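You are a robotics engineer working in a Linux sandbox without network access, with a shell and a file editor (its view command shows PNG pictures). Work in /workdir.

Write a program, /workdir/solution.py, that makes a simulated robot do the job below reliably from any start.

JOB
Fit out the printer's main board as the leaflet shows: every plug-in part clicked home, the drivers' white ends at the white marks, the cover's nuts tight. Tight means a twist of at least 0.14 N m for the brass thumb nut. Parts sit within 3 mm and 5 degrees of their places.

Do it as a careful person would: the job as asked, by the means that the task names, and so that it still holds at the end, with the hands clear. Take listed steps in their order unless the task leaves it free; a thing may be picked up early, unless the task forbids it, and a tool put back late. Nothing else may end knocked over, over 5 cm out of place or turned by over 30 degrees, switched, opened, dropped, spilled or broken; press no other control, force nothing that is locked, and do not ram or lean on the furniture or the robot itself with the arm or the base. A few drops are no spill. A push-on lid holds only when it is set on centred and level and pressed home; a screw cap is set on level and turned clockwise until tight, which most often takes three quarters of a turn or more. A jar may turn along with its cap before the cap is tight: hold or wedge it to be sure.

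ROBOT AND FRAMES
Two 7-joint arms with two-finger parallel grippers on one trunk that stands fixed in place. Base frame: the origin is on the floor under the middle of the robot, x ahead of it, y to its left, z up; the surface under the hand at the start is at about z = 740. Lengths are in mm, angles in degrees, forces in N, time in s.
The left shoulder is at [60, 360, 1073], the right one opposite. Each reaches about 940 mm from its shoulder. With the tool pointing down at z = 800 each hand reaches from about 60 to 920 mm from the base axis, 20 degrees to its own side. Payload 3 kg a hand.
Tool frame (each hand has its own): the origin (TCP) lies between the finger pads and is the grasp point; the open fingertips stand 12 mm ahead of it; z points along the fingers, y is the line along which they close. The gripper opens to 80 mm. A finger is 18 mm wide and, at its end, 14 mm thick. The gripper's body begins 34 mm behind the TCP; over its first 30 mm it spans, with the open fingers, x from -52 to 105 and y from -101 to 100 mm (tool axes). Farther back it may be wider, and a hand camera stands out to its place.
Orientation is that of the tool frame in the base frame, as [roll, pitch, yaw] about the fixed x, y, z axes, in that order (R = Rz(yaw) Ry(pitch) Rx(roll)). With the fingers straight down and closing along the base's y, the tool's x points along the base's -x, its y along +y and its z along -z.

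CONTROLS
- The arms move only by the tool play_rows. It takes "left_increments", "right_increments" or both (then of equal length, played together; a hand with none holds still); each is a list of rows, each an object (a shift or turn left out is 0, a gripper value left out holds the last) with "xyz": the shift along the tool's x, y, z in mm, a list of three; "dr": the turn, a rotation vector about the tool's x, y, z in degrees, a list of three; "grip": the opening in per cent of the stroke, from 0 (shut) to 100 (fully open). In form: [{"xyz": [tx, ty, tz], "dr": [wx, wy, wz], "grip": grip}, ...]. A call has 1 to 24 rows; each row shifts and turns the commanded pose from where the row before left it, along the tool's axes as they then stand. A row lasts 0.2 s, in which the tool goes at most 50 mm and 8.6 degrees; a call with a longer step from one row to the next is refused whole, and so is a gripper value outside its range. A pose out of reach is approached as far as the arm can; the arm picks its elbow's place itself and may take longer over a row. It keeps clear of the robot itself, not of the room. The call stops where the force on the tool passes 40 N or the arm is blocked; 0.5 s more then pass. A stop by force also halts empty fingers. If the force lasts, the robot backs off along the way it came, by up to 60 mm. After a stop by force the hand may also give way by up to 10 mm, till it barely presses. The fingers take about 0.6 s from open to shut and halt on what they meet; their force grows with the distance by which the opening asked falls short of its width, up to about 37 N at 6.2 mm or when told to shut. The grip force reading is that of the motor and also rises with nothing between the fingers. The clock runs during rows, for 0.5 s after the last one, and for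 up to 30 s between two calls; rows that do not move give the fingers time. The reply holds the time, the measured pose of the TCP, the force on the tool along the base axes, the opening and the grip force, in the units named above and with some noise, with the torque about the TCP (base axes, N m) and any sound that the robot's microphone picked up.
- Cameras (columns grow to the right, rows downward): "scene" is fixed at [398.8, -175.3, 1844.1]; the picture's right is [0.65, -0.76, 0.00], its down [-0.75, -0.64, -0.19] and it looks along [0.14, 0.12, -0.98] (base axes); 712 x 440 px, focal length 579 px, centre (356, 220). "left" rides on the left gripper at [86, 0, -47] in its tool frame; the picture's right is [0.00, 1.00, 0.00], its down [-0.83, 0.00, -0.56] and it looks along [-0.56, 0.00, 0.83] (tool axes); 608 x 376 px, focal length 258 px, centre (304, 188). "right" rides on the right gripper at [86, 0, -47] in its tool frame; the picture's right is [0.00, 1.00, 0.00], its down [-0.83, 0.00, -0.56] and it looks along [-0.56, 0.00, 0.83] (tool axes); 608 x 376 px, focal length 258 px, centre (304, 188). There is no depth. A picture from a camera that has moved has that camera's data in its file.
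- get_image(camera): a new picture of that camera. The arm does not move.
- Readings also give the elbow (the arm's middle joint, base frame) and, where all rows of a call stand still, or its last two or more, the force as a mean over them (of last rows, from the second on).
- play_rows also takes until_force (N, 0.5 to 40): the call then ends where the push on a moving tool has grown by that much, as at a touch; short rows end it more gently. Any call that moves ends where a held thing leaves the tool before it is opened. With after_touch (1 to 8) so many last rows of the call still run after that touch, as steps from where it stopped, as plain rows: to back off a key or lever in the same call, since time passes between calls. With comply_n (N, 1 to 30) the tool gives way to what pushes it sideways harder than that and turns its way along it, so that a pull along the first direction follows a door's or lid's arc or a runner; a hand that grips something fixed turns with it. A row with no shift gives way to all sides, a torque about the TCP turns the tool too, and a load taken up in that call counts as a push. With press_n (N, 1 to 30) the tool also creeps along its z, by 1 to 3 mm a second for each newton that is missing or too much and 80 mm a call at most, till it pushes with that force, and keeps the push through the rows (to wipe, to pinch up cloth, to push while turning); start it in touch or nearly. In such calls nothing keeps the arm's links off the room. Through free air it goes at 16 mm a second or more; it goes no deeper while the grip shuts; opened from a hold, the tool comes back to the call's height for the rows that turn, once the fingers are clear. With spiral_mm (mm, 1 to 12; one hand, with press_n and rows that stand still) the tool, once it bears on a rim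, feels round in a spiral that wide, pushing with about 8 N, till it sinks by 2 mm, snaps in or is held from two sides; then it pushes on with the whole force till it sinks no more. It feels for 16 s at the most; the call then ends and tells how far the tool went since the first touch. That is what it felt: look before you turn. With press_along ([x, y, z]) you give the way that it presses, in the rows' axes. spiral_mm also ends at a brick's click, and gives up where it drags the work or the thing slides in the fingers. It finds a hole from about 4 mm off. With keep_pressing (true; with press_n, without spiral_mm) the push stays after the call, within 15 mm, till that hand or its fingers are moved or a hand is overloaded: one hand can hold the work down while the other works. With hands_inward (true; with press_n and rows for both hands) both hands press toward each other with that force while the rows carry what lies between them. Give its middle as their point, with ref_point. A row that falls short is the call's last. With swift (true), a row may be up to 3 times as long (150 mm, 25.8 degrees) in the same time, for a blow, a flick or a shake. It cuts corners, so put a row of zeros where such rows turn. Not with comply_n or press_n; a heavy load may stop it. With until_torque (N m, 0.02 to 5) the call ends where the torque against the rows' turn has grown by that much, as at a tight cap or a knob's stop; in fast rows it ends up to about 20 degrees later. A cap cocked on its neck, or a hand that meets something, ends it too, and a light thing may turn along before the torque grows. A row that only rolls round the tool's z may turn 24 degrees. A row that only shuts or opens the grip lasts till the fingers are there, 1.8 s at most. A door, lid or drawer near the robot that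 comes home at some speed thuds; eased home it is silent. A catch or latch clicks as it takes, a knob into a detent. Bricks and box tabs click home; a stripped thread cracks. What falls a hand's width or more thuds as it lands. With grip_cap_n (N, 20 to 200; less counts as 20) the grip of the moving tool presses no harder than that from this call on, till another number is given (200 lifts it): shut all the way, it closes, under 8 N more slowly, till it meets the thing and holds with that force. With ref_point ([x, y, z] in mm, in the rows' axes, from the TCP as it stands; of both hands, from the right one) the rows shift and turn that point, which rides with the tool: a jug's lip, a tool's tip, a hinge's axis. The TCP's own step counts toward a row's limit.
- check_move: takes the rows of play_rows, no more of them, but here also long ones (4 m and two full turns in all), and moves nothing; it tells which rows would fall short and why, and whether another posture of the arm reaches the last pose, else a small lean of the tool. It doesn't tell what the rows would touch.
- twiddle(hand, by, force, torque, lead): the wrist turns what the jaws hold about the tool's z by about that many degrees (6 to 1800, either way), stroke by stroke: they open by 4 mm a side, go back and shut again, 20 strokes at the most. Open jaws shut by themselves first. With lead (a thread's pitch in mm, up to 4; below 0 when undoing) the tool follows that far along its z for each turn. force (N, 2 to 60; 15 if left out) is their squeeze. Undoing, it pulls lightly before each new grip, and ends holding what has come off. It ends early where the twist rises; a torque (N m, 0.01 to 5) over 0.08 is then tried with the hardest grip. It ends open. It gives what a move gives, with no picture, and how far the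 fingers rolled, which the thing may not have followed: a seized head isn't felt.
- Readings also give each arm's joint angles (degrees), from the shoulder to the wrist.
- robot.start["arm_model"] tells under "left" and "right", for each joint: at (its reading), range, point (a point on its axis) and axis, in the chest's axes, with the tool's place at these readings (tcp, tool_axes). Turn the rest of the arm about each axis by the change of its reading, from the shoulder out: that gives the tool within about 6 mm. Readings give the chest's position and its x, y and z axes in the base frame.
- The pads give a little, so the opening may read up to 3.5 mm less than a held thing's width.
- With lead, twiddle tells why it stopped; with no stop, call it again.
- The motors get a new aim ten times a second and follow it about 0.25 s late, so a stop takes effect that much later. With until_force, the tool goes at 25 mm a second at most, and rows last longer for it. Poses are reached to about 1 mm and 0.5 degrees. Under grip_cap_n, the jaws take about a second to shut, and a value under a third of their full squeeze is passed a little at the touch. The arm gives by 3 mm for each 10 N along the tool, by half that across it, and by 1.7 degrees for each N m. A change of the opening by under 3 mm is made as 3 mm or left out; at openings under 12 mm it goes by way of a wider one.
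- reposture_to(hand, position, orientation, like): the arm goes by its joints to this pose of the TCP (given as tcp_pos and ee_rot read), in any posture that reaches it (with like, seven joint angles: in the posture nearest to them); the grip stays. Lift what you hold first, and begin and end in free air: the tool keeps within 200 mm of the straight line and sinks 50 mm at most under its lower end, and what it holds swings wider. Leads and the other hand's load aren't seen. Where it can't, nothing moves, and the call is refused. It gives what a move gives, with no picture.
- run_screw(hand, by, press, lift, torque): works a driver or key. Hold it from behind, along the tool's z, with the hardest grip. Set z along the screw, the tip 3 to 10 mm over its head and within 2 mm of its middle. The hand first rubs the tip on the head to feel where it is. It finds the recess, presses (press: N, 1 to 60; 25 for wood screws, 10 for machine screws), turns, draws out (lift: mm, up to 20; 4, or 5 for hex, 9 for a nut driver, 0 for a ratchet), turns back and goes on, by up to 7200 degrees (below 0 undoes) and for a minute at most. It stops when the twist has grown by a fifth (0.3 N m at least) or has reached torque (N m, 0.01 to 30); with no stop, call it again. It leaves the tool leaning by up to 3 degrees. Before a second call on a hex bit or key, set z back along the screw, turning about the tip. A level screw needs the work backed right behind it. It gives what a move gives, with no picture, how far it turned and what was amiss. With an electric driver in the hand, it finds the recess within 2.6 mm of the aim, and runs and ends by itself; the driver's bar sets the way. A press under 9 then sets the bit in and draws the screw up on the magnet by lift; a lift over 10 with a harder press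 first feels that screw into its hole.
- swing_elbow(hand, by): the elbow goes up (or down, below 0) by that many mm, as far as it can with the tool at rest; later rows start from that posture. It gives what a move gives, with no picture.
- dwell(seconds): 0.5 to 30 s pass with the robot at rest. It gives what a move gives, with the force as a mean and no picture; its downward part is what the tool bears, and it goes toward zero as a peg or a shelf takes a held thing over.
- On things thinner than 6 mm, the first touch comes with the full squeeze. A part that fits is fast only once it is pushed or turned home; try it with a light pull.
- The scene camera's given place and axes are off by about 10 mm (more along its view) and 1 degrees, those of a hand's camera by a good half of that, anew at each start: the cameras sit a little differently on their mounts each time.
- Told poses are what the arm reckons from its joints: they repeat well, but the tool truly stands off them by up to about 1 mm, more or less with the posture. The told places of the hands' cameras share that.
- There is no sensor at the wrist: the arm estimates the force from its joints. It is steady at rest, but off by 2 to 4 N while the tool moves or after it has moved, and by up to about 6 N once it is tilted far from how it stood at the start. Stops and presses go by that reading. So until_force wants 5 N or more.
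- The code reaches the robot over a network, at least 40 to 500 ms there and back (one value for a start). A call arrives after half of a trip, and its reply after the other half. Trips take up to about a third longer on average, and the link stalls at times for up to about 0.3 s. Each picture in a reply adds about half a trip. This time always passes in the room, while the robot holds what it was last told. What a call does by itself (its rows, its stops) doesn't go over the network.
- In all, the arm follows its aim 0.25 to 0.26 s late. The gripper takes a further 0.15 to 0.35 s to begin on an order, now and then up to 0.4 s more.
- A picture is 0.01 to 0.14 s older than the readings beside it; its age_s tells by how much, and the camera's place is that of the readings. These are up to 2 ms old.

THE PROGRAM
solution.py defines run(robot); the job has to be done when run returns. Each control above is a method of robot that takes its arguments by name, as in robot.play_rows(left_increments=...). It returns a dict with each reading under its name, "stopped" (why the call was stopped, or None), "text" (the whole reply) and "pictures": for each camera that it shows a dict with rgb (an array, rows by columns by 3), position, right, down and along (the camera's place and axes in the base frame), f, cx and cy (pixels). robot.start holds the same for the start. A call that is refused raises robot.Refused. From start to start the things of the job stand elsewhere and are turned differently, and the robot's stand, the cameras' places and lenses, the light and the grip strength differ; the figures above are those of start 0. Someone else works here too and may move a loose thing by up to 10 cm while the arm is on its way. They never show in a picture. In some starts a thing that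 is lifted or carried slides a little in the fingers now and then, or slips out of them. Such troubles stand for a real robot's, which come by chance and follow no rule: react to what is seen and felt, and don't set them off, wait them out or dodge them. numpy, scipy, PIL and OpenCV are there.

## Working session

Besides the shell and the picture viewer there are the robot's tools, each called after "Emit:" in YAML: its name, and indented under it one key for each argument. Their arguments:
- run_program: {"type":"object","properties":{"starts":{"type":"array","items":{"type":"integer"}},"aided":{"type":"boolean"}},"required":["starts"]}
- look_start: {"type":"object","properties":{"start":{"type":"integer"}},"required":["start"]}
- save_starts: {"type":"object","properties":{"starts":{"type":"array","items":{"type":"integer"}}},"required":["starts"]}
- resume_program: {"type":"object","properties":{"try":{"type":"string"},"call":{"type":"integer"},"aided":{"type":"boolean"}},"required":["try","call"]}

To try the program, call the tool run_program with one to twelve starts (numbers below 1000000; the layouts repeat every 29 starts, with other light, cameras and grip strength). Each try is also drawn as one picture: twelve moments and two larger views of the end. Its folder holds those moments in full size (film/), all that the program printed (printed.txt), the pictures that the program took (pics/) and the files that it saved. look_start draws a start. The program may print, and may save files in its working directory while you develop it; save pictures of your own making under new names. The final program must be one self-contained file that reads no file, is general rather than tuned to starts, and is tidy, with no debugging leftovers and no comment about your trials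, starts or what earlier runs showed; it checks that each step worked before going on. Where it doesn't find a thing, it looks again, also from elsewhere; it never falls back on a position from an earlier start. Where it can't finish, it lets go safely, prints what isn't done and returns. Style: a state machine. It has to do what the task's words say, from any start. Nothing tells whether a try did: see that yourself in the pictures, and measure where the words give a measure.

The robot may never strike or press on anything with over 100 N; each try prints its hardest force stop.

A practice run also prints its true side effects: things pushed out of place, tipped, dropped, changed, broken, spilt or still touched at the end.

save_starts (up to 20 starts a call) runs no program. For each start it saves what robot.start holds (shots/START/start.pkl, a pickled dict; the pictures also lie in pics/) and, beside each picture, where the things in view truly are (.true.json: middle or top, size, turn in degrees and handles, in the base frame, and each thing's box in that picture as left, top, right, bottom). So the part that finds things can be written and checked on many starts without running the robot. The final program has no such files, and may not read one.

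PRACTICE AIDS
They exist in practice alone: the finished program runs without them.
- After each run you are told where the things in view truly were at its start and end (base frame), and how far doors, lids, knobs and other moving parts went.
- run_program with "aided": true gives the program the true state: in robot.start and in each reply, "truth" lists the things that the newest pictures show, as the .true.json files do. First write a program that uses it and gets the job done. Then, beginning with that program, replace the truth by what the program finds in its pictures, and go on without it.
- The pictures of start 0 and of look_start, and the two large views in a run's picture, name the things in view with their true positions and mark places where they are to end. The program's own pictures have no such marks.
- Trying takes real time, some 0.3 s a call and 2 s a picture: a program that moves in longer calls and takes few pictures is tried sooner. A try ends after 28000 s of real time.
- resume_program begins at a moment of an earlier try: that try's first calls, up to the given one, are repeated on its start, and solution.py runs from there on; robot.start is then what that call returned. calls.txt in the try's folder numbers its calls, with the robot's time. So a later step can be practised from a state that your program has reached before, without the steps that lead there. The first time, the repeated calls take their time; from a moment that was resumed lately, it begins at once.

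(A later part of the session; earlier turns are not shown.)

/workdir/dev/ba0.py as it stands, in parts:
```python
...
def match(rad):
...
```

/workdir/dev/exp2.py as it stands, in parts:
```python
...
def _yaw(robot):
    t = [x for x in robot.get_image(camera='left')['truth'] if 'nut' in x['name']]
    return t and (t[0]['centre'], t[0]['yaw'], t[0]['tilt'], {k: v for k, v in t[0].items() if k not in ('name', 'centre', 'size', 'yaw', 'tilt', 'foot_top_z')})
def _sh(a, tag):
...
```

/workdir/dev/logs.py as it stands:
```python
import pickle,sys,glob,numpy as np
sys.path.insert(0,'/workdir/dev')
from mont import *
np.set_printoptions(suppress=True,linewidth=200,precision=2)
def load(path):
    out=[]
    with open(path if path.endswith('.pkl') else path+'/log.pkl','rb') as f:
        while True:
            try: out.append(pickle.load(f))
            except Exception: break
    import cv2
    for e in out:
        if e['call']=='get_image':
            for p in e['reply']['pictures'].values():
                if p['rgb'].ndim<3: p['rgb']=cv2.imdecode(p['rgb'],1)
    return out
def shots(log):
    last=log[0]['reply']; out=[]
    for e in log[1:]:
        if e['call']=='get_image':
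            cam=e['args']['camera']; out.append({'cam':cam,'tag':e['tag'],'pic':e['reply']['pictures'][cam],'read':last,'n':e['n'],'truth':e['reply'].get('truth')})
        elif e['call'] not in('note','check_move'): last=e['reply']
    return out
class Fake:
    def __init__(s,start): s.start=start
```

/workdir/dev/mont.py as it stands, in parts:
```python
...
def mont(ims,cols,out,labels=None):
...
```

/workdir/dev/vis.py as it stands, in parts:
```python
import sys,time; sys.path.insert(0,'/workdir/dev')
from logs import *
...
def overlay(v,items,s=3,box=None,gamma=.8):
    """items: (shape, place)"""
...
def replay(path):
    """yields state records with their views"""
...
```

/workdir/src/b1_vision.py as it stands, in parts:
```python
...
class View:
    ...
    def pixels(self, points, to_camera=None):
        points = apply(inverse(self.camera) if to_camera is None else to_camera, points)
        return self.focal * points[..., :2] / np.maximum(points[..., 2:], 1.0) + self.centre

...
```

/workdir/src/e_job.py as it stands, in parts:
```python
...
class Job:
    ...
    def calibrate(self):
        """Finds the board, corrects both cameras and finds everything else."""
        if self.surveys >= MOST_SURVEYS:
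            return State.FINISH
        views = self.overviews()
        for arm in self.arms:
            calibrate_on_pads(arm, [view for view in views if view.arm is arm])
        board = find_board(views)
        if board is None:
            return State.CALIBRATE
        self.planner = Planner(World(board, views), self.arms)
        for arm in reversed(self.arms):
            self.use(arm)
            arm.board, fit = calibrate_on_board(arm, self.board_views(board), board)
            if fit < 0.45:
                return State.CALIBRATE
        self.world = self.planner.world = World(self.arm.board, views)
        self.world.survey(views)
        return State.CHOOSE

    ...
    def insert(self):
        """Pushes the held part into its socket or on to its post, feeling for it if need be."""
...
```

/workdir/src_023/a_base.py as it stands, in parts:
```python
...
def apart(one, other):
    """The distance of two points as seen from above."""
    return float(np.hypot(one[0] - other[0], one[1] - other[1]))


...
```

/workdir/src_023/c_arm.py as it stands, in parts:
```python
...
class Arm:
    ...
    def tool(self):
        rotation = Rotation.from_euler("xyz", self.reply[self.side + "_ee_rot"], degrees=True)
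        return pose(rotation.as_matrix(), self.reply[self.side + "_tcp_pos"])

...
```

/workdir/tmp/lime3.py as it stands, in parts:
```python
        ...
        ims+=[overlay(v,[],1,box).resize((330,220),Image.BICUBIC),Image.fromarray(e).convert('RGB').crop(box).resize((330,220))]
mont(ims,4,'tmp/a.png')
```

Emit:
run_program:
  starts: [14,15,16,17,18,19]
  aided: true

```text
start 14: the program ran to its end; ended at 599 s after 360 calls; force stops 0; side effects: none; picture: runs/024_start14/film.png
truly, at the start (base frame, mm): spacer sleeve middle [850.0, 266.0, 760.0], turned -170.0 degrees; spacer sleeve middle [494.0, 175.0, 760.0], turned 58.0 degrees; spacer sleeve middle [500.0, -39.0, 760.0], turned 109.0 degrees; spacer sleeve middle [710.0, 114.0, 760.0], turned 52.0 degrees; fan cover middle [719.0, -216.0, 752.0], turned 98.0 degrees; motor driver middle [453.0, 160.0, 751.0], turned -119.0 degrees; motor driver middle [497.0, 263.0, 751.0], turned 54.0 degrees; motor driver middle [415.0, 76.0, 751.0], turned -175.0 degrees; motor driver middle [510.0, 87.0, 751.0], turned -24.0 degrees; motor driver middle [504.0, 23.0, 751.0], turned 49.0 degrees; terminal block middle [442.0, -32.0, 751.0], turned 166.0 degrees; terminal block middle [580.0, -182.0, 751.0], turned 93.0 degrees; red fuse middle [438.0, 12.0, 743.0], turned -79.0 degrees; blue fuse middle [784.0, 300.0, 749.0], turned 169.0 degrees; yellow relay middle [597.0, -302.0, 753.0], turned -155.0 degrees; brass thumb nut middle [578.0, 258.0, 748.0], turned 121.0 degrees
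truly, at the end (base frame, mm): spacer sleeve middle [850.0, 266.0, 760.0], turned -170.0 degrees; spacer sleeve middle [494.0, 175.0, 760.0], turned 58.0 degrees; spacer sleeve middle [500.0, -39.0, 760.0], turned 109.0 degrees; spacer sleeve middle [710.0, 114.0, 760.0], turned 52.0 degrees; fan cover middle [719.0, -216.0, 752.0], turned 98.0 degrees; motor driver middle [677.0, 163.0, 748.0], turned -93.0 degrees; motor driver middle [457.0, 156.0, 748.0], turned 52.0 degrees; motor driver middle [650.0, 36.0, 767.0], turned -90.0 degrees; motor driver middle [650.0, 8.0, 767.0], turned -90.0 degrees; motor driver middle [650.0, -20.0, 767.0], turned -90.0 degrees; terminal block middle [442.0, -32.0, 751.0], turned 166.0 degrees; terminal block middle [580.0, -182.0, 751.0], turned 93.0 degrees; red fuse middle [438.0, 12.0, 743.0], turned -79.0 degrees; blue fuse middle [784.0, 300.0, 749.0], turned 171.0 degrees; yellow relay middle [597.0, -302.0, 753.0], turned -155.0 degrees; brass thumb nut middle [578.0, 258.0, 748.0], turned 121.0 degrees
Not done: 2 x driver
Not done: 1 x relay
Not done: 1 x blue fuse
Not done: 1 x red fuse
Not done: 2 x terminal block
Not done: 4 x sleeve
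Not done: 1 x cover
Not done: 4 x nut
real 469 cpu 113 calls 360

start 15: the program ran to its end; ended at 1253 s after 635 calls; force stops 0; side effects: none; picture: runs/024_start15/film.png
truly, at the start (base frame, mm): spacer sleeve middle [653.0, 235.0, 760.0], turned 145.0 degrees; spacer sleeve middle [632.0, 67.0, 746.0], turned -40.0 degrees; spacer sleeve middle [780.0, -1.0, 760.0], turned -161.0 degrees; spacer sleeve middle [511.0, -70.0, 760.0], turned 79.0 degrees; fan cover middle [640.0, -311.0, 752.0], turned -22.0 degrees; motor driver middle [424.0, 250.0, 751.0], turned -9.0 degrees; motor driver middle [653.0, 155.0, 751.0], turned 39.0 degrees; motor driver middle [549.0, 194.0, 751.0], turned -169.0 degrees; motor driver middle [435.0, 11.0, 751.0], turned -46.0 degrees; motor driver middle [597.0, 93.0, 751.0], turned -91.0 degrees; terminal block middle [848.0, -169.0, 751.0], turned 131.0 degrees; terminal block middle [602.0, -190.0, 751.0], turned 110.0 degrees; red fuse middle [778.0, 43.0, 743.0], turned 15.0 degrees; blue fuse middle [789.0, -43.0, 743.0], turned 49.0 degrees; yellow relay middle [776.0, -213.0, 753.0], turned -72.0 degrees; brass thumb nut middle [598.0, 232.0, 748.0], turned 164.0 degrees
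truly, at the end (base frame, mm): spacer sleeve middle [653.0, 235.0, 760.0], turned 145.0 degrees; spacer sleeve middle [632.0, 67.0, 746.0], turned -40.0 degrees; spacer sleeve middle [780.0, -1.0, 760.0], turned -161.0 degrees; spacer sleeve middle [511.0, -70.0, 760.0], turned 79.0 degrees; fan cover middle [640.0, -311.0, 752.0], turned -22.0 degrees; motor driver middle [700.0, -42.0, 767.0], turned -91.0 degrees; motor driver middle [700.0, -69.0, 767.0], turned -89.0 degrees; motor driver middle [679.0, -92.0, 767.0], turned 14.0 degrees; motor driver middle [700.0, -14.0, 767.0], turned -90.0 degrees; motor driver middle [700.0, -126.0, 767.0], turned -90.0 degrees; terminal block middle [848.0, -169.0, 751.0], turned 131.0 degrees; terminal block middle [602.0, -190.0, 751.0], turned 110.0 degrees; red fuse middle [778.0, 43.0, 743.0], turned 15.0 degrees; blue fuse middle [771.0, -67.0, 743.0], turned 92.0 degrees; yellow relay middle [776.0, -213.0, 753.0], turned -72.0 degrees; brass thumb nut middle [598.0, 232.0, 748.0], turned 164.0 degrees
Not done: 1 x driver
Not done: 1 x relay
Not done: 1 x blue fuse
Not done: 1 x red fuse
Not done: 2 x terminal block
Not done: 4 x sleeve
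Not done: 1 x cover
Not done: 4 x nut
real 960 cpu 196 calls 635

start 16: the program ran to its end; ended at 1576 s after 692 calls; force stops 1, the hardest at 40 N; side effects: none; picture: runs/024_start16/film.png
truly, at the start (base frame, mm): spacer sleeve middle [537.0, 0.0, 760.0], turned -37.0 degrees; spacer sleeve middle [695.0, -21.0, 760.0], turned 31.0 degrees; spacer sleeve middle [612.0, -27.0, 760.0], turned 146.0 degrees; spacer sleeve middle [807.0, -105.0, 760.0], turned 49.0 degrees; fan cover middle [706.0, -547.0, 752.0], turned -108.0 degrees; motor driver middle [482.0, 108.0, 751.0], turned 69.0 degrees; motor driver middle [505.0, 55.0, 751.0], turned -145.0 degrees; motor driver middle [612.0, 32.0, 751.0], turned -82.0 degrees; motor driver middle [501.0, -34.0, 751.0], turned 170.0 degrees; motor driver middle [548.0, -101.0, 751.0], turned -45.0 degrees; terminal block middle [511.0, -252.0, 751.0], turned -3.0 degrees; terminal block middle [446.0, -455.0, 751.0], turned -138.0 degrees; red fuse middle [580.0, 161.0, 743.0], turned 42.0 degrees; blue fuse middle [855.0, -277.0, 743.0], turned 48.0 degrees; yellow relay middle [692.0, -399.0, 753.0], turned -83.0 degrees; brass thumb nut middle [610.0, 109.0, 748.0], turned -83.0 degrees
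truly, at the end (base frame, mm): spacer sleeve middle [630.0, -95.0, 776.0], turned -119.0 degrees; spacer sleeve middle [669.0, -201.0, 766.0], turned 76.0 degrees; spacer sleeve middle [730.0, -244.0, 776.0], turned 38.0 degrees; spacer sleeve middle [630.0, -245.0, 776.0], turned 77.0 degrees; fan cover middle [706.0, -547.0, 752.0], turned -108.0 degrees; motor driver middle [700.0, -114.0, 767.0], turned -90.0 degrees; motor driver middle [700.0, -170.0, 767.0], turned -90.0 degrees; motor driver middle [700.0, -142.0, 767.0], turned -90.0 degrees; motor driver middle [700.0, -226.0, 767.0], turned -90.0 degrees; motor driver middle [700.0, -198.0, 767.0], turned -90.0 degrees; terminal block middle [652.0, -118.0, 768.0], turned 91.0 degrees; terminal block middle [652.0, -146.0, 768.0], turned -92.0 degrees; red fuse middle [652.0, -173.0, 765.0], turned -90.0 degrees; blue fuse middle [652.0, -192.0, 765.0], turned -89.0 degrees; yellow relay middle [479.0, -35.0, 753.0], turned -86.0 degrees; brass thumb nut middle [610.0, 109.0, 748.0], turned -83.0 degrees
Not done: 1 x sleeve
Not done: 1 x cover
Not done: 4 x nut
real 1468 cpu 553 calls 692

start 17: the program ran to its end; ended at 2824 s after 1016 calls; force stops 0; side effects: none; picture: runs/024_start17/film.png
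truly, at the start (base frame, mm): spacer sleeve middle [771.0, -22.0, 746.0], turned -90.0 degrees; spacer sleeve middle [806.0, 168.0, 766.0], turned 172.0 degrees; spacer sleeve middle [511.0, -8.0, 760.0], turned -149.0 degrees; spacer sleeve middle [554.0, -4.0, 760.0], turned -47.0 degrees; fan cover middle [763.0, -325.0, 752.0], turned -167.0 degrees; motor driver middle [688.0, 173.0, 751.0], turned -132.0 degrees; motor driver middle [555.0, 212.0, 751.0], turned 30.0 degrees; motor driver middle [606.0, 73.0, 751.0], turned -58.0 degrees; motor driver middle [574.0, 130.0, 751.0], turned -112.0 degrees; motor driver middle [478.0, -96.0, 751.0], turned -50.0 degrees; terminal block middle [473.0, -19.0, 751.0], turned -42.0 degrees; terminal block middle [536.0, -100.0, 751.0], turned 118.0 degrees; red fuse middle [728.0, 315.0, 743.0], turned -54.0 degrees; blue fuse middle [503.0, 252.0, 743.0], turned -143.0 degrees; yellow relay middle [520.0, -386.0, 753.0], turned 31.0 degrees; brass thumb nut middle [730.0, 270.0, 748.0], turned -52.0 degrees
truly, at the end (base frame, mm): spacer sleeve middle [730.0, 5.0, 776.0], turned -142.0 degrees; spacer sleeve middle [630.0, 5.0, 776.0], turned -92.0 degrees; spacer sleeve middle [630.0, -145.0, 776.0], turned 158.0 degrees; spacer sleeve middle [730.0, -145.0, 776.0], turned -87.0 degrees; fan cover middle [680.0, -70.0, 808.0], turned -90.0 degrees; motor driver middle [700.0, -14.0, 767.0], turned -90.0 degrees; motor driver middle [700.0, -42.0, 767.0], turned -90.0 degrees; motor driver middle [700.0, -70.0, 767.0], turned -89.0 degrees; terminal block middle [652.0, -46.0, 768.0], turned -90.0 degrees; terminal block middle [652.0, -18.0, 768.0], turned -90.0 degrees; red fuse middle [652.0, -72.0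, 765.0], turned 90.0 degrees; blue fuse middle [652.0, -92.0, 766.0], turned -90.0 degrees; yellow relay middle [652.0, -120.0, 769.0], turned 90.0 degrees; brass thumb nut middle [730.0, 5.0, 808.0], turned -11.0 degrees; brass thumb nut middle [643.0, -68.0, 810.0], turned -90.0 degrees; brass thumb nut middle [630.0, 5.0, 808.0], turned 34.0 degrees
Not done: 1 x nut
real 1872 cpu 111 calls 1016

start 18: the program ran to its end; ended at 1032 s after 584 calls; force stops 5, the hardest at 40 N; side effects: none; picture: runs/024_start18/film.png
truly, at the start (base frame, mm): spacer sleeve middle [573.0, 262.0, 760.0], turned 51.0 degrees; spacer sleeve middle [621.0, 169.0, 760.0], turned 33.0 degrees; spacer sleeve middle [510.0, 87.0, 760.0], turned 33.0 degrees; spacer sleeve middle [790.0, -32.0, 760.0], turned 164.0 degrees; fan cover middle [645.0, -453.0, 752.0], turned 14.0 degrees; motor driver middle [344.0, 155.0, 751.0], turned 21.0 degrees; motor driver middle [459.0, 99.0, 751.0], turned 152.0 degrees; motor driver middle [533.0, 9.0, 751.0], turned -87.0 degrees; motor driver middle [450.0, -38.0, 751.0], turned -111.0 degrees; motor driver middle [455.0, -126.0, 751.0], turned 132.0 degrees; terminal block middle [744.0, -44.0, 751.0], turned -23.0 degrees; terminal block middle [740.0, -340.0, 751.0], turned -33.0 degrees; red fuse middle [705.0, -252.0, 743.0], turned -83.0 degrees; blue fuse middle [524.0, 215.0, 743.0], turned -176.0 degrees; yellow relay middle [483.0, -257.0, 753.0], turned 91.0 degrees; brass thumb nut middle [618.0, 104.0, 748.0], turned 57.0 degrees
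truly, at the end (base frame, mm): spacer sleeve middle [573.0, 262.0, 760.0], turned 51.0 degrees; spacer sleeve middle [621.0, 169.0, 760.0], turned 33.0 degrees; spacer sleeve middle [510.0, 87.0, 760.0], turned 33.0 degrees; spacer sleeve middle [466.0, -21.0, 760.0], turned 158.0 degrees; fan cover middle [645.0, -453.0, 752.0], turned 14.0 degrees; motor driver middle [650.0, -64.0, 767.0], turned -90.0 degrees; motor driver middle [473.0, 6.0, 748.0], turned -58.0 degrees; motor driver middle [650.0, -92.0, 767.0], turned -90.0 degrees; motor driver middle [650.0, -148.0, 767.0], turned -90.0 degrees; motor driver middle [650.0, -176.0, 767.0], turned -90.0 degrees; terminal block middle [744.0, -44.0, 751.0], turned -23.0 degrees; terminal block middle [740.0, -340.0, 751.0], turned -33.0 degrees; red fuse middle [705.0, -252.0, 743.0], turned -83.0 degrees; blue fuse middle [524.0, 215.0, 743.0], turned -176.0 degrees; yellow relay middle [483.0, -257.0, 753.0], turned 91.0 degrees; brass thumb nut middle [618.0, 104.0, 748.0], turned 57.0 degrees
Not done: 1 x driver
Not done: 1 x relay
Not done: 1 x blue fuse
Not done: 1 x red fuse
Not done: 2 x terminal block
Not done: 4 x sleeve
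Not done: 1 x cover
Not done: 4 x nut
real 754 cpu 148 calls 584

start 19: the program ran to its end; ended at 1059 s after 480 calls; force stops 3, the hardest at 40 N; side effects: none; picture: runs/024_start19/film.png
truly, at the start (base frame, mm): spacer sleeve middle [770.0, -122.0, 760.0], turned 63.0 degrees; spacer sleeve middle [586.0, 197.0, 760.0], turned 69.0 degrees; spacer sleeve middle [805.0, -17.0, 760.0], turned -85.0 degrees; spacer sleeve middle [449.0, -116.0, 760.0], turned 91.0 degrees; fan cover middle [758.0, -358.0, 752.0], turned -89.0 degrees; motor driver middle [634.0, 284.0, 751.0], turned 82.0 degrees; motor driver middle [492.0, 157.0, 751.0], turned 23.0 degrees; motor driver middle [518.0, 14.0, 751.0], turned 62.0 degrees; motor driver middle [600.0, 104.0, 751.0], turned -106.0 degrees; motor driver middle [391.0, -112.0, 751.0], turned -72.0 degrees; terminal block middle [790.0, -88.0, 751.0], turned 111.0 degrees; terminal block middle [533.0, -290.0, 751.0], turned -31.0 degrees; red fuse middle [460.0, 212.0, 743.0], turned -142.0 degrees; blue fuse middle [514.0, -165.0, 743.0], turned 134.0 degrees; yellow relay middle [643.0, -401.0, 753.0], turned -137.0 degrees; brass thumb nut middle [616.0, 161.0, 748.0], turned -177.0 degrees
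truly, at the end (base frame, mm): spacer sleeve middle [770.0, -122.0, 760.0], turned 63.0 degrees; spacer sleeve middle [586.0, 197.0, 760.0], turned 69.0 degrees; spacer sleeve middle [805.0, -17.0, 760.0], turned -85.0 degrees; spacer sleeve middle [449.0, -116.0, 760.0], turned 91.0 degrees; fan cover middle [758.0, -358.0, 752.0], turned -89.0 degrees; motor driver middle [650.0, -92.0, 767.0], turned -89.0 degrees; motor driver middle [650.0, -64.0, 767.0], turned -90.0 degrees; motor driver middle [650.0, -120.0, 767.0], turned -90.0 degrees; motor driver middle [622.0, -126.0, 766.0], turned 0.0 degrees; motor driver middle [650.0, -148.0, 767.0], turned -92.0 degrees; terminal block middle [790.0, -88.0, 751.0], turned 111.0 degrees; terminal block middle [533.0, -290.0, 751.0], turned -31.0 degrees; red fuse middle [460.0, 212.0, 743.0], turned -142.0 degrees; blue fuse middle [514.0, -165.0, 743.0], turned 134.0 degrees; yellow relay middle [643.0, -401.0, 753.0], turned -137.0 degrees; brass thumb nut middle [616.0, 161.0, 748.0], turned -177.0 degrees
A move was refused: row 3 steps farther than a row can; nothing moved
Not done: 1 x driver
Not done: 1 x relay
Not done: 1 x blue fuse
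Not done: 1 x red fuse
Not done: 2 x terminal block
Not done: 4 x sleeve
Not done: 1 x cover
Not done: 4 x nut
real 748 cpu 86 calls 479
```

```bash
cd /workdir && cat > dev/tr.py <<'E'
"""tr.py RUN FROM TO: state lines of a trace"""
import sys,re
a,b=int(sys.argv[2]),int(sys.argv[3]); on=False
for l in open(f'/workdir/runs/{sys.argv[1]}/trace.txt'):
    m=re.match(r' *(\d+) t',l)
    if m: on=a<=int(m.group(1))<=b
    if not on or 'choose>PICK' in l and 'v' not in sys.argv[4:] or 'search>LOOK' in l: continue
    if not m and ('changed by as much' in l and 'v' not in sys.argv[4:] or 'calibrate_on' in l): continue
    l=re.sub(r' t *\d+ c *[\d.]+ ([lr]) *-?\d+',r' \1',l); l=re.sub(r'; the commanded.*|\(the readings.*|stopped in row \d+ \(\w+ hand\):','',l.strip())
    print(re.sub(r' +',' ',l)[:170])
E
python dev/tr.py 024_start14 120 400 | head -70
```

```text
120 l look>CHOOSE
124 l choose>LOOK driver [416. 75. 754.] TO_SEAT o12 p-0
124 l look>CHOOSE driver [415.8 75.5 739.6] y-176 t0 s0.81 f0.73
128 l pick>AIM gap 18.0 held [ 0.5 0.4 23.8] p-0.1 s1.00 f0.00
136 l aim>INSERT gap 18.0 held [ 0.5 0.2 23.5] p-0.1 s0.82 f0.53 seat [20. 56.] board [ 0.2 -0.1 -0. ]
143 play_rows {'press_n': 25.0} [650.0, 35.9, 778.9] heard: snap
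142 l insert>CHECK off [-0.2 0.1 -0.3]
find_fitted d [-0.2 -0. 0.3] s0.97 f0.55
143 l check>CHOOSE
146 l choose>LOOK driver [461. 157. 749.] TO_OTHER_HAND o12 p-0
146 l look>CHOOSE blue fuse [451.5 166.9 747.6] y-37 t78 s0.91 f0.41
150 l choose>SURVEY driver [461. 157. 749.] TO_OTHER_HAND o12 p-0
150 r survey>CHOOSE 19 parts ['[630.3 -19.6 755.7] y0 t0', '[629.9 -19.7 755.6] y-0 t0']
169 r choose>LOOK driver [650. -20. 771.] TO_SEAT o12 p-0
find_fitted d [-0.1 0.1 -1.3] s-0.84 f0.38
169 r look>CHOOSE
173 l choose>LOOK driver [494. 81. 754.] TO_SEAT o12 p-0
176 l look>CHOOSE driver [494.2 80.6 739.5] y-19 t0 s0.88 f0.66
180 l pick>AIM gap 18.0 held [-0.3 0.4 22.3] p-0.0 s1.00 f0.00
187 l aim>INSERT gap 18.0 held [-0.3 0.2 21.8] p-0.0 s0.88 f0.47 seat [20. 28.] board [ 0.3 0.1 -0. ]
193 play_rows {'press_n': 25.0} [650.1, 8.7, 777.3] heard: snap
192 l insert>CHECK off [-0.2 -0.1 -0.2]
find_fitted d [-0.3 0.1 -0. ] s0.81 f0.41
193 l check>CHOOSE
196 l choose>SURVEY driver [494. 81. 755.] TO_SEAT o12 p-0
196 r survey>CHOOSE 18 parts ['[630.3 -19.6 755.7] y0 t0', '[629.9 -19.7 755.6] y-0 t0']
215 r choose>LOOK driver [650. -48. 771.] TO_SEAT o12 p-0
find_fitted d [ 0.1 0.1 -0.6] s-0.86 f0.31
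215 r look>CHOOSE
219 l choose>LOOK driver [504. 23. 754.] TO_SEAT o12 p-0
222 l look>CHOOSE driver [504.7 22.7 739.5] y49 t0 s0.90 f0.68
226 l pick>AIM gap 18.0 held [ 0.4 0.4 22.7] p-0.1 s1.00 f0.00
233 l aim>INSERT gap 18.0 held [ 0.4 0.1 23.1] p-0.1 s0.91 f0.40 seat [20. 0.] board [ 0.2 -0.3 -0. ]
240 play_rows {'press_n': 25.0} [649.9, -20.2, 777.5] heard: snap
239 l insert>CHECK off [-0.3 0.1 -1.3]
find_fitted d [-0.3 -0.1 0.3] s0.81 f0.40
240 l check>CHOOSE
243 l choose>SURVEY driver [505. 23. 755.] TO_SEAT o12 p0
243 r survey>CHOOSE 17 parts ['[630.3 -19.6 755.7] y0 t0', '[629.9 -19.7 755.6] y-0 t0']
262 r choose>LOOK driver [650. -76. 771.] TO_SEAT o12 p-0
find_fitted d [-0. 0.3 -0.8] s-0.85 f0.35
262 r look>CHOOSE
266 l choose>LOOK driver [676. 167. 747.] ASIDE o12 p-14
269 l look>CHOOSE driver [676.3 152.1 747. ] y87 t90 s0.68 f0.63
273 l choose>LOOK driver [758. 291. 763.] TO_SEAT o12 p-0
273 l look>CHOOSE blue fuse [785.4 289.7 748.6] y94 t90 s0.97 f0.83
277 l choose>LOOK driver [677. 167. 747.] ASIDE o8 p14
277 l look>CHOOSE driver [676.4 152.2 747. ] y87 t90 s0.68 f0.64
281 l choose>LOOK driver [761. 294. 760.] TO_SEAT o12 p-0
281 l look>CHOOSE blue fuse [785.5 289.8 748.1] y95 t90 s0.97 f0.86
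285 l choose>LOOK driver [677. 167. 747.] ASIDE o8 p14
285 l look>CHOOSE driver [676.4 152. 747. ] y87 t90 s0.68 f0.68
289 l choose>LOOK driver [763. 293. 760.] TO_SEAT o12 p-0
289 l look>CHOOSE blue fuse [785.4 289.8 748.3] y95 t89 s0.96 f0.78
293 l choose>LOOK driver [677. 167. 747.] ASIDE o8 p14
293 l look>CHOOSE driver [676.3 152.3 747. ] y87 t90 s0.68 f0.68
297 l choose>LOOK driver [763. 294. 760.] TO_SEAT o12 p-0
297 l look>CHOOSE blue fuse [785.6 289.9 748.1] y95 t89 s0.97 f0.86
301 l choose>LOOK driver [677. 167. 747.] ASIDE o8 p14
301 l look>CHOOSE driver [676.3 152.2 747. ] y87 t90 s0.68 f0.65
305 l choose>LOOK driver [762. 293. 760.] TO_SEAT o12 p-0
305 l look>CHOOSE blue fuse [785.6 289.6 748.3] y95 t90 s0.97 f0.86
309 l choose>LOOK driver [677. 167. 747.] ASIDE o8 p14
309 l look>CHOOSE driver [676.7 152.3 747. ] y87 t90 s0.67 f0.66
313 l choose>LOOK driver [764. 294. 760.] TO_SEAT o12 p-0
313 l look>CHOOSE blue fuse [785.6 289.7 747.9] y95 t89 s0.97 f0.83
317 l choose>LOOK driver [677. 167. 747.] ASIDE o8 p14
317 l look>CHOOSE driver [676.5 152.3 747. ] y86 t90 s0.68 f0.69
321 l choose>LOOK driver [760. 292. 763.] TO_SEAT o12 p-0
321 l look>CHOOSE blue fuse [785.8 289.8 747.6] y95 t90 s0.98 f0.83
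```

```bash
cd /workdir && python dev/tr.py 024_start14 0 120 | head -50; cat > dev/show.py <<'E'
"""show.py RUN:N[:half] ... -> tmp/a.png: the views of the state that begins at call N, with the result drawn"""
import sys; sys.path.insert(0,'/workdir/dev')
from vis import *
ims=[];labels=[];cache={}
for a in sys.argv[1:]:
    run,n,*h=a.split(':'); R=cache.setdefault(run,None) or replay('runs/'+run); cache[run]=R
    i,r=[(i,r) for i,r in enumerate(R) if r['n']==int(n) and r['views']][0]
    nx=R[i+1]; p=nx['part'] or r['part']
    for v in r['views'][:2]:
        c=p.centre if p else (v.tool@r['load'].place)[:3,3]
        px=v.pixels(c).astype(int); w=int(h[0]) if h else 55; box=[px[0]-w,px[1]-w*3//4,px[0]+w,px[1]+w*3//4]
        items=[(p.kind.shape,p.place)] if nx['part'] else []
        ims.append(overlay(v,items,max(1,round(165/w)),box).resize((330,248),Image.BICUBIC)); labels.append(a)
    for t in v.truth or []:
        if 'centre' in t and apart(t['centre'],c)<22: print(a,t['name'],t['centre'],t['yaw'],t['tilt'],t['foot_top_z'])
mont(ims,4,'tmp/a.png',labels)
E
python dev/show.py 024_start14:146 024_start14:277 024_start14:281 024_start14:120
```

```text
0 l calibrate>CHOOSE 19 parts ['[630.3 -19.6 755.7] y0 t0', '[629.9 -19.7 755.6] y-0 t0']
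60 l choose>LOOK driver [453. 159. 755.] TO_SEAT o12 p-0
60 l look>CHOOSE driver [454. 159.5 739.4] y-119 t0 s0.88 f0.71
64 l pick>AIM gap 18.0 held [-0.3 0.4 22.8] p0.3 s1.00 f0.00
72 l aim>SEARCH gap 0.0 held [-0.3 0.4 22.8] p0.3 s1.00 f0.00 seat [20. 56.] board [0. 0. 0.]
find_fitted d [-0.2 -0.1 -0.6] s-0.85 f0.34
75 l look>CHOOSE
79 l choose>LOOK driver [498. 264. 755.] TO_SEAT o12 p-0
79 l look>CHOOSE driver [497.6 263.7 739.5] y54 t0 s0.92 f0.75
83 l pick>AIM gap 18.0 held [-0.1 0.4 22.6] p0.1 s1.00 f0.00
92 play_rows {} [620.4, 79.9, 857.6] heard: thud
91 l aim>SEARCH gap 0.0 held [-0.1 0.4 22.6] p0.1 s1.00 f0.00 seat [20. 56.] board [0. 0. 0.]
94 l look>CHOOSE
98 l choose>SURVEY driver [498. 264. 755.] TO_SEAT o12 p0
98 r survey>CHOOSE 20 parts ['[630.3 -19.6 755.7] y0 t0', '[629.9 -19.7 755.6] y-0 t0']
117 l choose>LOOK driver [650. 8. 771.] TO_SEAT o12 p-0
find_fitted d [-0.2 -0.3 -1.3] s-0.85 f0.40
120 l look>CHOOSE
024_start14:146 motor driver [457.0, 156.0, 748.0] 52.0 93 [739.0, 756.0]
024_start14:277 motor driver [677.0, 163.0, 748.0] -93.0 93 [739.0, 756.0]
024_start14:281 blue fuse [784.0, 300.0, 749.0] 171.0 90 [746.0, 751.0]
```

View /workdir/tmp/a.png

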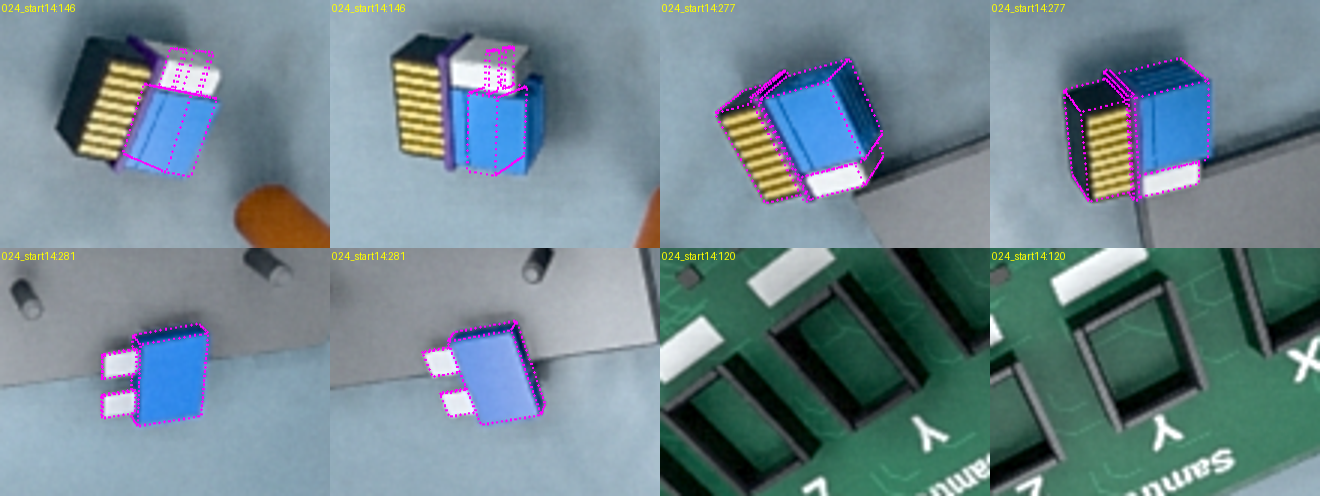

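```bash
cd /workdir && python dev/odd.py 024 15 16 17 18 19 | cut -c1-150 | grep -v "^ *[0-9]* play_rows.*thud" | sed 's/ t *[0-9]* c *[0-9.]*//' | head -90
```

```text
== 024_start15 picks 19 aside 2 hand 1 spirals 3 finals 0
 68 l 29 aim>SEARCH gap 0.0 held [ 0.2 0.4 22.8] p0.1 s1.00 f0.00 seat [20. 56.] board [0. 0. 0.]
 75 l 45 pick>LOOK 
 135 l 27 aim>INSERT gap 18.0 held [ 2.3 0.4 22.2] p-6.9 s0.89 f0.67 seat [20. 28.] board [-0.1 -0.1 0. ] WAS [ 0.3 0.4 22.8]
 141 l 29 insert>AIM off [ 0.4 2. 35.5]
 144 l 27 aim>SEARCH gap 0.0 held [ 2.3 0.4 22.2] p-6.9 s0.89 f0.67 seat [20. 28.] board [0. 0. 0.]
 151 l 40 pick>LOOK 
 164 l 38 pick>LOOK 
 175 l 38 pick>LOOK 
 187 l 37 pick>LOOK 
 199 l 7 pick>LOOK 
 209 l 7 pick>LOOK 
 219 l 35 pick>LOOK 
 231 l 34 pick>LOOK 
 251 l 17 aim>SEARCH gap 0.0 held [-0.5 0.4 23.3] p-0.2 s1.00 f0.00 seat [20. 28.] board [0. 0. 0.]
   ... 24 more
== 024_start16 picks 25 aside 3 hand 4 spirals 0 finals 0
 169 r 47 aim>SEARCH gap 0.0 held [ 0.4 -0.4 22.9] p-0.2 s1.00 f0.00 seat [20. 56.] board [0. 0. 0.]
 323 r -16 aim>SEARCH gap 0.0 held [ 0.3 0. 23.7] p0.1 s1.00 f0.00 seat [-28. 24.] board [0. 0. 0.]
 349 r -16 aim>SEARCH gap 0.0 held [ 0. 0. 23.7] p-0.1 s1.00 f0.00 seat [-28. 52.] board [0. 0. 0.]
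 378 play_rows {} [537.2, 0.6, 822.8] stopped in row 4 (left hand): the held thing left the tool; the commanded pose is now the measured one
 372 l 10 pick>SEARCH gap 0.0 held [-0.1 -0. 38.5] p0.0 s1.00 f0.00
 390 l 34 aim>SEARCH gap 0.0 held [-0.3 0. 38. ] p-0.0 s1.00 f0.00 seat [-50. 75.] board [0. 0. 0.]
 431 r 25 aim>SEARCH gap 0.0 held [-0.4 -0. 37.9] p0.2 s1.00 f0.00 seat [-50. -75.] board [0. 0. 0.]
 445 r 30 aim>SEARCH gap 0.0 held [ 0.1 -0. 38.2] p-0.1 s1.00 f0.00 seat [-50. -75.] board [0. 0. 0.]
 452 r 9 choose>LOOK sleeve [ 790. -109. 766.] TO_SEAT o12 p-0
 456 r 8 choose>PICK sleeve [ 808. -105. 760.] TO_SEAT o12 p0
 483 play_rows {} [580.4, -42.9, 752.5] stopped in row 2 (right hand): the force on the tool passed its limit at 40 N (the readings are from after the
 500 l 10 aim>SEARCH gap 0.0 held [-0.7 0. 37.3] p0.4 s1.00 f0.00 seat [-50. 75.] board [0. 0. 0.]
   ... 15 more
== 024_start17 picks 34 aside 1 hand 7 spirals 4 finals 7
 73 r 18 aim>SET_DOWN gap 18.1 held [ 4. -0.4 22.6] p-14.3 s0.84 f0.73 seat [ 20. -56.] board [ 0.5 -0.1 -0. ]
 89 r 16 aim>SET_DOWN gap 18.1 held [ 4.1 -0.4 22.6] p-14.2 s0.85 f0.77 seat [ 20. -56.] board [ 0.3 0.1 -0. ]
 148 l 21 aim>SEARCH gap 0.0 held [ 0.4 0.4 23.2] p-0.0 s1.00 f0.00 seat [20. 28.] board [0. 0. 0.]
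 151 l 9 look>CHOOSE 
 155 l 9 choose>SURVEY driver [575. 130. 754.] TO_SEAT o12 p-0
 229 l 18 aim>SET_DOWN gap 18.1 held [ 6.5 0.3 22.2] p-23.7 s0.94 f0.72 seat [ 20. -28.] board [-0.3 0.1 -0. ]
 270 r 13 aim>SEARCH gap 0.0 held [ 0.3 -0. 26. ] p-0.3 s1.00 f0.00 seat [-28. -50.] board [0. 0. 0.]
 361 r 8 aim>SEARCH gap 0.0 held [-0.4 0. 26.3] p0.3 s1.00 f0.00 seat [-28. -3.] board [0. 0. 0.]
 364 r -21 look>CHOOSE 
 482 r -3 aim>SEARCH gap 0.0 held [-0.5 -0. 38.4] p0.3 s1.00 f0.00 seat [ 50. -75.] board [0. 0. 0.]
 485 r 7 look>CHOOSE 
 583 play_rows {} [870.5, -104.2, 769.5] the right forearm leant on something, up to 40 N | hardest press of base, trunk or arm so far: 37 N | stopped
 577 r 18 pick>LOOK 
   ... 32 more
== 024_start18 picks 24 aside 3 hand 0 spirals 0 finals 0
 0 r 44 calibrate>CALIBRATE 
 40 r 41 calibrate>CALIBRATE 
 79 r 44 calibrate>CALIBRATE 
 235 l 40 pick>LOOK 
 238 l 15 look>CHOOSE 
 255 l 13 aim>SEARCH gap 0.0 held [-0.4 0.4 22.6] p-0.2 s1.00 f0.00 seat [20. 28.] board [0. 0. 0.]
 258 l 5 look>CHOOSE 
 262 l 5 choose>SURVEY driver [444. 176. 755.] TO_SEAT o12 p-0
 333 r 9 choose>LOOK sleeve [791. -32. 760.] ASIDE o12 p-14
 378 play_rows {} [507.7, 39.6, 752.4] stopped in row 1 (left hand): the force on the tool passed its limit at 40 N (the readings are from after the s
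 370 l 23 pick>LOOK 
 415 play_rows {} [494.4, 33.9, 752.2] stopped in row 1 (left hand): the force on the tool passed its limit at 40 N (the readings are from after the s
 407 l 18 pick>LOOK 
 425 play_rows {} [491.6, 31.7, 752.4] stopped in row 2 (left hand): the force on the tool passed its limit at 40 N (the readings are from after the s
   ... 15 more
== 024_start19 picks 13 aside 3 hand 0 spirals 9 finals 0
 78 r 17 aim>SEARCH gap 0.0 held [ 0.4 -0.4 23.2] p0.1 s1.00 f0.00 seat [ 20. -56.] board [0. 0. 0.]
 81 r 4 look>CHOOSE 
 113 l -10 pick>LOOK 
 115 l 4 look>CHOOSE 
 130 l 23 aim>SEARCH gap 0.0 held [ 0.2 0.4 23.2] p0.1 s1.00 f0.00 seat [20. 28.] board [0. 0. 0.]
 153 play_rows {'press_n': 25.0, 'spiral_mm': 4} [649.1, -89.9, 778.4] the left tool went since the first touch: [-0.4, 2.8, -1.7] | stopped in row 3 
 151 l 20 insert>AIM off [-1. 1.3 25.6]
 161 play_rows {'press_n': 25.0} [649.8, -93.3, 776.1] stopped in row 6 (left hand): the force on the tool passed its limit at 40 N (the readings are 
 162 play_rows {'press_n': 25.0, 'spiral_mm': 4} [650.3, -91.3, 775.9] the left tool went since the first touch: [0.4, 1.9, 0.0]
 160 l 19 insert>AIM off [ 0. -3. 20.9]
 163 l 20 aim>SET_DOWN gap 19.6 held [ 7.9 -0.7 22.9] p-28.4 s0.58 f0.58 seat [20. 28.] board [ 0.2 -0.3 0. ]
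 188 play_rows {'press_n': 25.0, 'spiral_mm': 4} [647.9, -185.5, 778.0] the right tool went since the first touch: [-2.3, -10.2, -0.3]
 186 r 18 insert>AIM off [-2.8 -9.5 26.1]
 189 r 19 aim>SEARCH gap 0.0 held [-1. -0.7 22.3] p3.1 s-0.02 f0.23 seat [ 20. -56.] board [0. 0. 0.]
   ... 22 more
```

```bash
cd /workdir && python dev/tr.py 024_start15 68 640 | grep -v "choose>LOOK\|find_fitted\|check>CHOOSE$" | cut -c1-130 | head -100
```

```text
68 l aim>SEARCH gap 0.0 held [ 0.2 0.4 22.8] p0.1 s1.00 f0.00 seat [20. 56.] board [0. 0. 0.]
71 l look>CHOOSE driver [709.4 9.3 769.4] y-112 t95 s0.52 f0.39
75 l pick>LOOK
83 l look>CHOOSE driver [703.2 -9.8 760.5] y-107 t4 s0.56 f0.34
88 l pick>SET_DOWN gap 14.4 held [-1.2 0. 20.8] p5.9 s1.00 f0.00
96 l set_down>CHOOSE
100 l look>CHOOSE driver [434.4 10.8 739.1] y-45 t0 s0.93 f0.72
105 l pick>AIM gap 18.0 held [-0. 0.4 22.9] p-0.2 s1.00 f0.00
113 l aim>INSERT gap 18.0 held [-0. 0.1 22.3] p-0.2 s0.81 f0.54 seat [20. 56.] board [-0.1 0. 0. ]
119 play_rows {'press_n': 25.0} [699.7, -13.8, 777.3] heard: snap
118 l insert>CHECK off [-0. -0.5 -0.3]
122 l look>CHOOSE driver [548.9 193.8 739.1] y-170 t0 s0.86 f0.72
126 l pick>AIM gap 18.0 held [ 0.3 0.4 22.8] p-0.0 s1.00 f0.00
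135 l aim>INSERT gap 18.0 held [ 2.3 0.4 22.2] p-6.9 s0.89 f0.67 seat [20. 28.] board [-0.1 -0.1 0. ]
143 play_rows {'press_n': 25.0, 'spiral_mm': 4} [698.6, -38.0, 782.9] the left tool went since the first touch: [-1.2, 3.1, -1.5] 
141 l insert>AIM off [ 0.4 2. 35.5]
144 l aim>SEARCH gap 0.0 held [ 2.3 0.4 22.2] p-6.9 s0.89 f0.67 seat [20. 28.] board [0. 0. 0.]
147 l look>CHOOSE driver [676.8 -30.1 762.8] y-103 t90 s0.68 f0.38
151 l pick>LOOK
159 l look>CHOOSE driver [678.1 -27.5 762.8] y-105 t90 s0.53 f0.40
164 l pick>LOOK
170 l look>CHOOSE driver [678.8 -24.6 762.8] y-104 t90 s0.53 f0.41
175 l pick>LOOK
182 l look>CHOOSE driver [680.1 -24.2 762.8] y-104 t90 s0.55 f0.39
187 l pick>LOOK
194 l look>CHOOSE driver [681. -21.7 762.8] y-104 t90 s0.59 f0.40
199 l pick>LOOK
205 l look>CHOOSE driver [681.7 -20.3 762.8] y-104 t90 s0.58 f0.43
209 l pick>LOOK
215 l look>CHOOSE driver [682.3 -19.9 762.8] y-104 t90 s0.57 f0.46
219 l pick>LOOK
226 l look>CHOOSE driver [682.7 -18.8 762.8] y-105 t90 s0.56 f0.45
231 l pick>LOOK
239 l look>CHOOSE driver [678.7 -29.2 755.2] y-104 t0 s0.53 f0.42
244 l pick>AIM gap 19.2 held [-0.5 0.4 23.3] p-0.2 s1.00 f0.00
251 l aim>SEARCH gap 0.0 held [-0.5 0.4 23.3] p-0.2 s1.00 f0.00 seat [20. 28.] board [0. 0. 0.]
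254 l look>CHOOSE
258 l choose>SURVEY driver [679. -29. 770.] TO_SEAT o5 p-0
258 r survey>CHOOSE 18 parts ['[680. -69.5 755.3] y-0 t0', '[680. -70.3 755.5] y0 t0']
277 r look>CHOOSE
284 l look>CHOOSE driver [512.6 30.2 739. ] y-110 t0 s0.87 f0.69
288 l pick>AIM gap 18.0 held [-0. 0.4 23.1] p-0.2 s1.00 f0.00
296 l aim>INSERT gap 18.0 held [-0. 0.2 22.7] p-0.2 s0.86 f0.52 seat [20. 28.] board [-0.3 -0.1 0. ]
303 play_rows {'press_n': 25.0} [699.6, -41.7, 777.5] heard: snap
302 l insert>CHECK off [ 0.1 -0.2 -0.5]
306 l choose>SURVEY driver [513. 30. 754.] TO_SEAT o12 p-0
306 r survey>CHOOSE 17 parts ['[680. -69.5 755.3] y-0 t0', '[680. -70.3 755.5] y0 t0']
325 r look>CHOOSE
332 l look>CHOOSE driver [597.4 93.5 739.1] y-90 t0 s0.89 f0.69
336 l pick>AIM gap 18.0 held [ 0.4 0.4 23.3] p0.2 s1.00 f0.00
344 l aim>SEARCH gap 0.0 held [ 0.4 0.4 23.3] p0.2 s1.00 f0.00 seat [20. 0.] board [0. 0. 0.]
347 l look>CHOOSE
351 l choose>SURVEY driver [597. 94. 754.] TO_SEAT o12 p0
351 r survey>CHOOSE 17 parts ['[680. -69.5 755.3] y-0 t0', '[680. -70.3 755.5] y0 t0']
370 r look>CHOOSE
377 l look>CHOOSE driver [652. 155.4 739.1] y39 t0 s0.93 f0.71
381 l pick>AIM gap 18.0 held [ 0.1 0.4 23.7] p-0.0 s1.00 f0.00
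388 l aim>INSERT gap 18.0 held [ 0.1 0.4 23.4] p-0.0 s0.89 f0.42 seat [20. 0.] board [-0.1 0.1 -0. ]
397 play_rows {'press_n': 25.0, 'spiral_mm': 4} [698.3, -68.8, 778.2] the left tool went since the first touch: [-1.0, 0.7, -2.5] 
395 l insert>CHECK off [ 0.1 -0.1 -0.4]
400 l choose>SURVEY driver [652. 155. 754.] TO_SEAT o12 p-0
400 r survey>CHOOSE 16 parts ['[680. -69.5 755.3] y-0 t0', '[680. -70.3 755.5] y0 t0']
419 r look>CHOOSE
423 r look>CHOOSE
427 r look>CHOOSE driver [815.3 -76.2 746.7] y-139 t90 s0.69 f0.74
431 r pick>SET_DOWN gap 19.8 held [ 8.7 0. 16.6] p-75.9 s1.00 f0.00
440 r set_down>CHOOSE
448 l look>CHOOSE driver [491.6 -15.7 746.5] y-163 t90 s0.58 f0.71
452 l pick>HAND_OVER gap 19.8 held [ 3.4 -0. 6.1] p-89.9 s1.00 f0.00
find_offered d [-0.2 -0.2 0.3] rot [-1.5 0.2 -0. ] s0.80 f0.80
find_offered d [ 0.1 -0.5 0.1] rot [0.3 0.1 0.2] s0.78 f0.80
460 r hand_over>AIM gap 17.7 held [-0.8 -0.4 26.9] p0.3 s1.00 f0.00
475 r aim>INSERT gap 17.7 held [-0.8 -0.3 27.3] p0.3 s0.86 f0.47 seat [ 20. -56.] board [-0.1 0.1 0. ]
483 play_rows {'press_n': 25.0, 'spiral_mm': 4} [699.6, -128.3, 783.8] the right tool went since the first touch: [-0.7, -1.4, -6.
481 r insert>CHECK off [ 0.1 -1.6 1. ]
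486 r choose>SURVEY driver [477. -20. 747.] TO_OTHER_HAND o12 p-0
486 r survey>CHOOSE 16 parts ['[680. -69.5 755.3] y-0 t0', '[680. -70.3 755.5] y0 t0']
508 r look>CHOOSE
512 r look>CHOOSE blue fuse [771.3 -77.5 741.6] y92 t90 s0.93 f0.84
516 r choose>SURVEY
516 r survey>CHOOSE 14 parts ['[680. -69.5 755.3] y-0 t0', '[680. -70.3 755.5] y0 t0']
534 r look>CHOOSE
538 r look>CHOOSE blue fuse [771. -77.8 741.6] y92 t90 s0.94 f0.82
542 r choose>SURVEY
542 r survey>CHOOSE 15 parts ['[680. -69.5 755.3] y-0 t0', '[680. -70.3 755.5] y0 t0']
564 r look>CHOOSE
568 r look>CHOOSE blue fuse [771.2 -77.8 741.6] y92 t90 s0.94 f0.83
572 r choose>SURVEY
572 r survey>CHOOSE 15 parts ['[680. -69.5 755.3] y-0 t0', '[680. -70.3 755.5] y0 t0']
594 r look>CHOOSE
598 r look>CHOOSE blue fuse [771.4 -77.4 741.6] y92 t90 s0.94 f0.88
602 r choose>SURVEY
602 r survey>CHOOSE 15 parts ['[680. -69.5 755.3] y-0 t0', '[680. -70.3 755.5] y0 t0']
624 r look>CHOOSE
628 r look>CHOOSE blue fuse [771.4 -77.4 741.6] y92 t90 s0.94 f0.86
632 r choose>SURVEY
632 r survey>FINISH 14 parts ['[680. -69.5 755.3] y-0 t0', '[680. -70.3 755.5] y0 t0']
632 r finish>END
```

```bash
cd /workdir && python dev/show.py 024_start15:71:80 024_start15:147:80 024_start15:159:80 024_start15:254:110 024_start15:347:110 024_start15:508:110; python dev/calls.py 024_start15 151 159 | cut -c1-220
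```

```text
024_start15:71:80 motor driver [700.0, -8.0, 771.0] -69.0 87 [762.0, 780.0]
024_start15:147:80 motor driver [672.0, -50.0, 764.0] 71.0 93 [755.0, 772.0]
024_start15:159:80 motor driver [673.0, -47.0, 764.0] 71.0 93 [755.0, 772.0]
024_start15:508:110 motor driver [679.0, -92.0, 767.0] 14.0 180 [756.0, 778.0]
151 pic left
-- choose
-- pick
152 l 24 [ 40.6 -26.   10.9] [25]  t 304.6 [674.1, -45.0, 849.7] [179.7, 12.8, 0.0] F [-3.8, -2.7, 2.4] g 24.3  
153 l 5 [ 4.5 -5.2 27.8]   t 306.2 [671.9, -40.1, 821.0] [179.8, 14.1, -13.6] F [-1.0, -2.1, 2.3] g 24.3  
154 pic left
155 l 3 [ 8.2  1.  32. ]   t 308.0 [671.8, -40.9, 787.6] [179.8, 13.6, -16.9] F [0.6, -2.4, 0.9] g 24.3  
156 l 2 [-0.4 -0.  -0.5]   t 309.1 [672.0, -40.7, 788.8] [179.8, 13.6, -16.9] F [0.5, -3.1, 1.0] g 24.3  
157 l 2 [-0.2  0.2  0.4]   t 310.2 [671.9, -40.7, 788.6] [179.8, 13.6, -16.9] F [0.8, -3.0, 1.1] g 24.3  
158 l 2 [ 2.9  0.  11.6]  {'until_force': 10} t 311.6 [671.6, -41.3, 783.4] [179.8, 13.6, -16.9] F [-0.7, -3.5, 1.6] g 24.3  stopped in row 2 (left hand): the force on the tool changed by as much as was asked; the comman
159 l 3 [-10.6   0.1 -43.7]   t 312.9 [671.8, -41.3, 828.7] [179.8, 13.6, -16.9] F [-0.3, -2.6, 1.0] g 24.3  
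-- look
```

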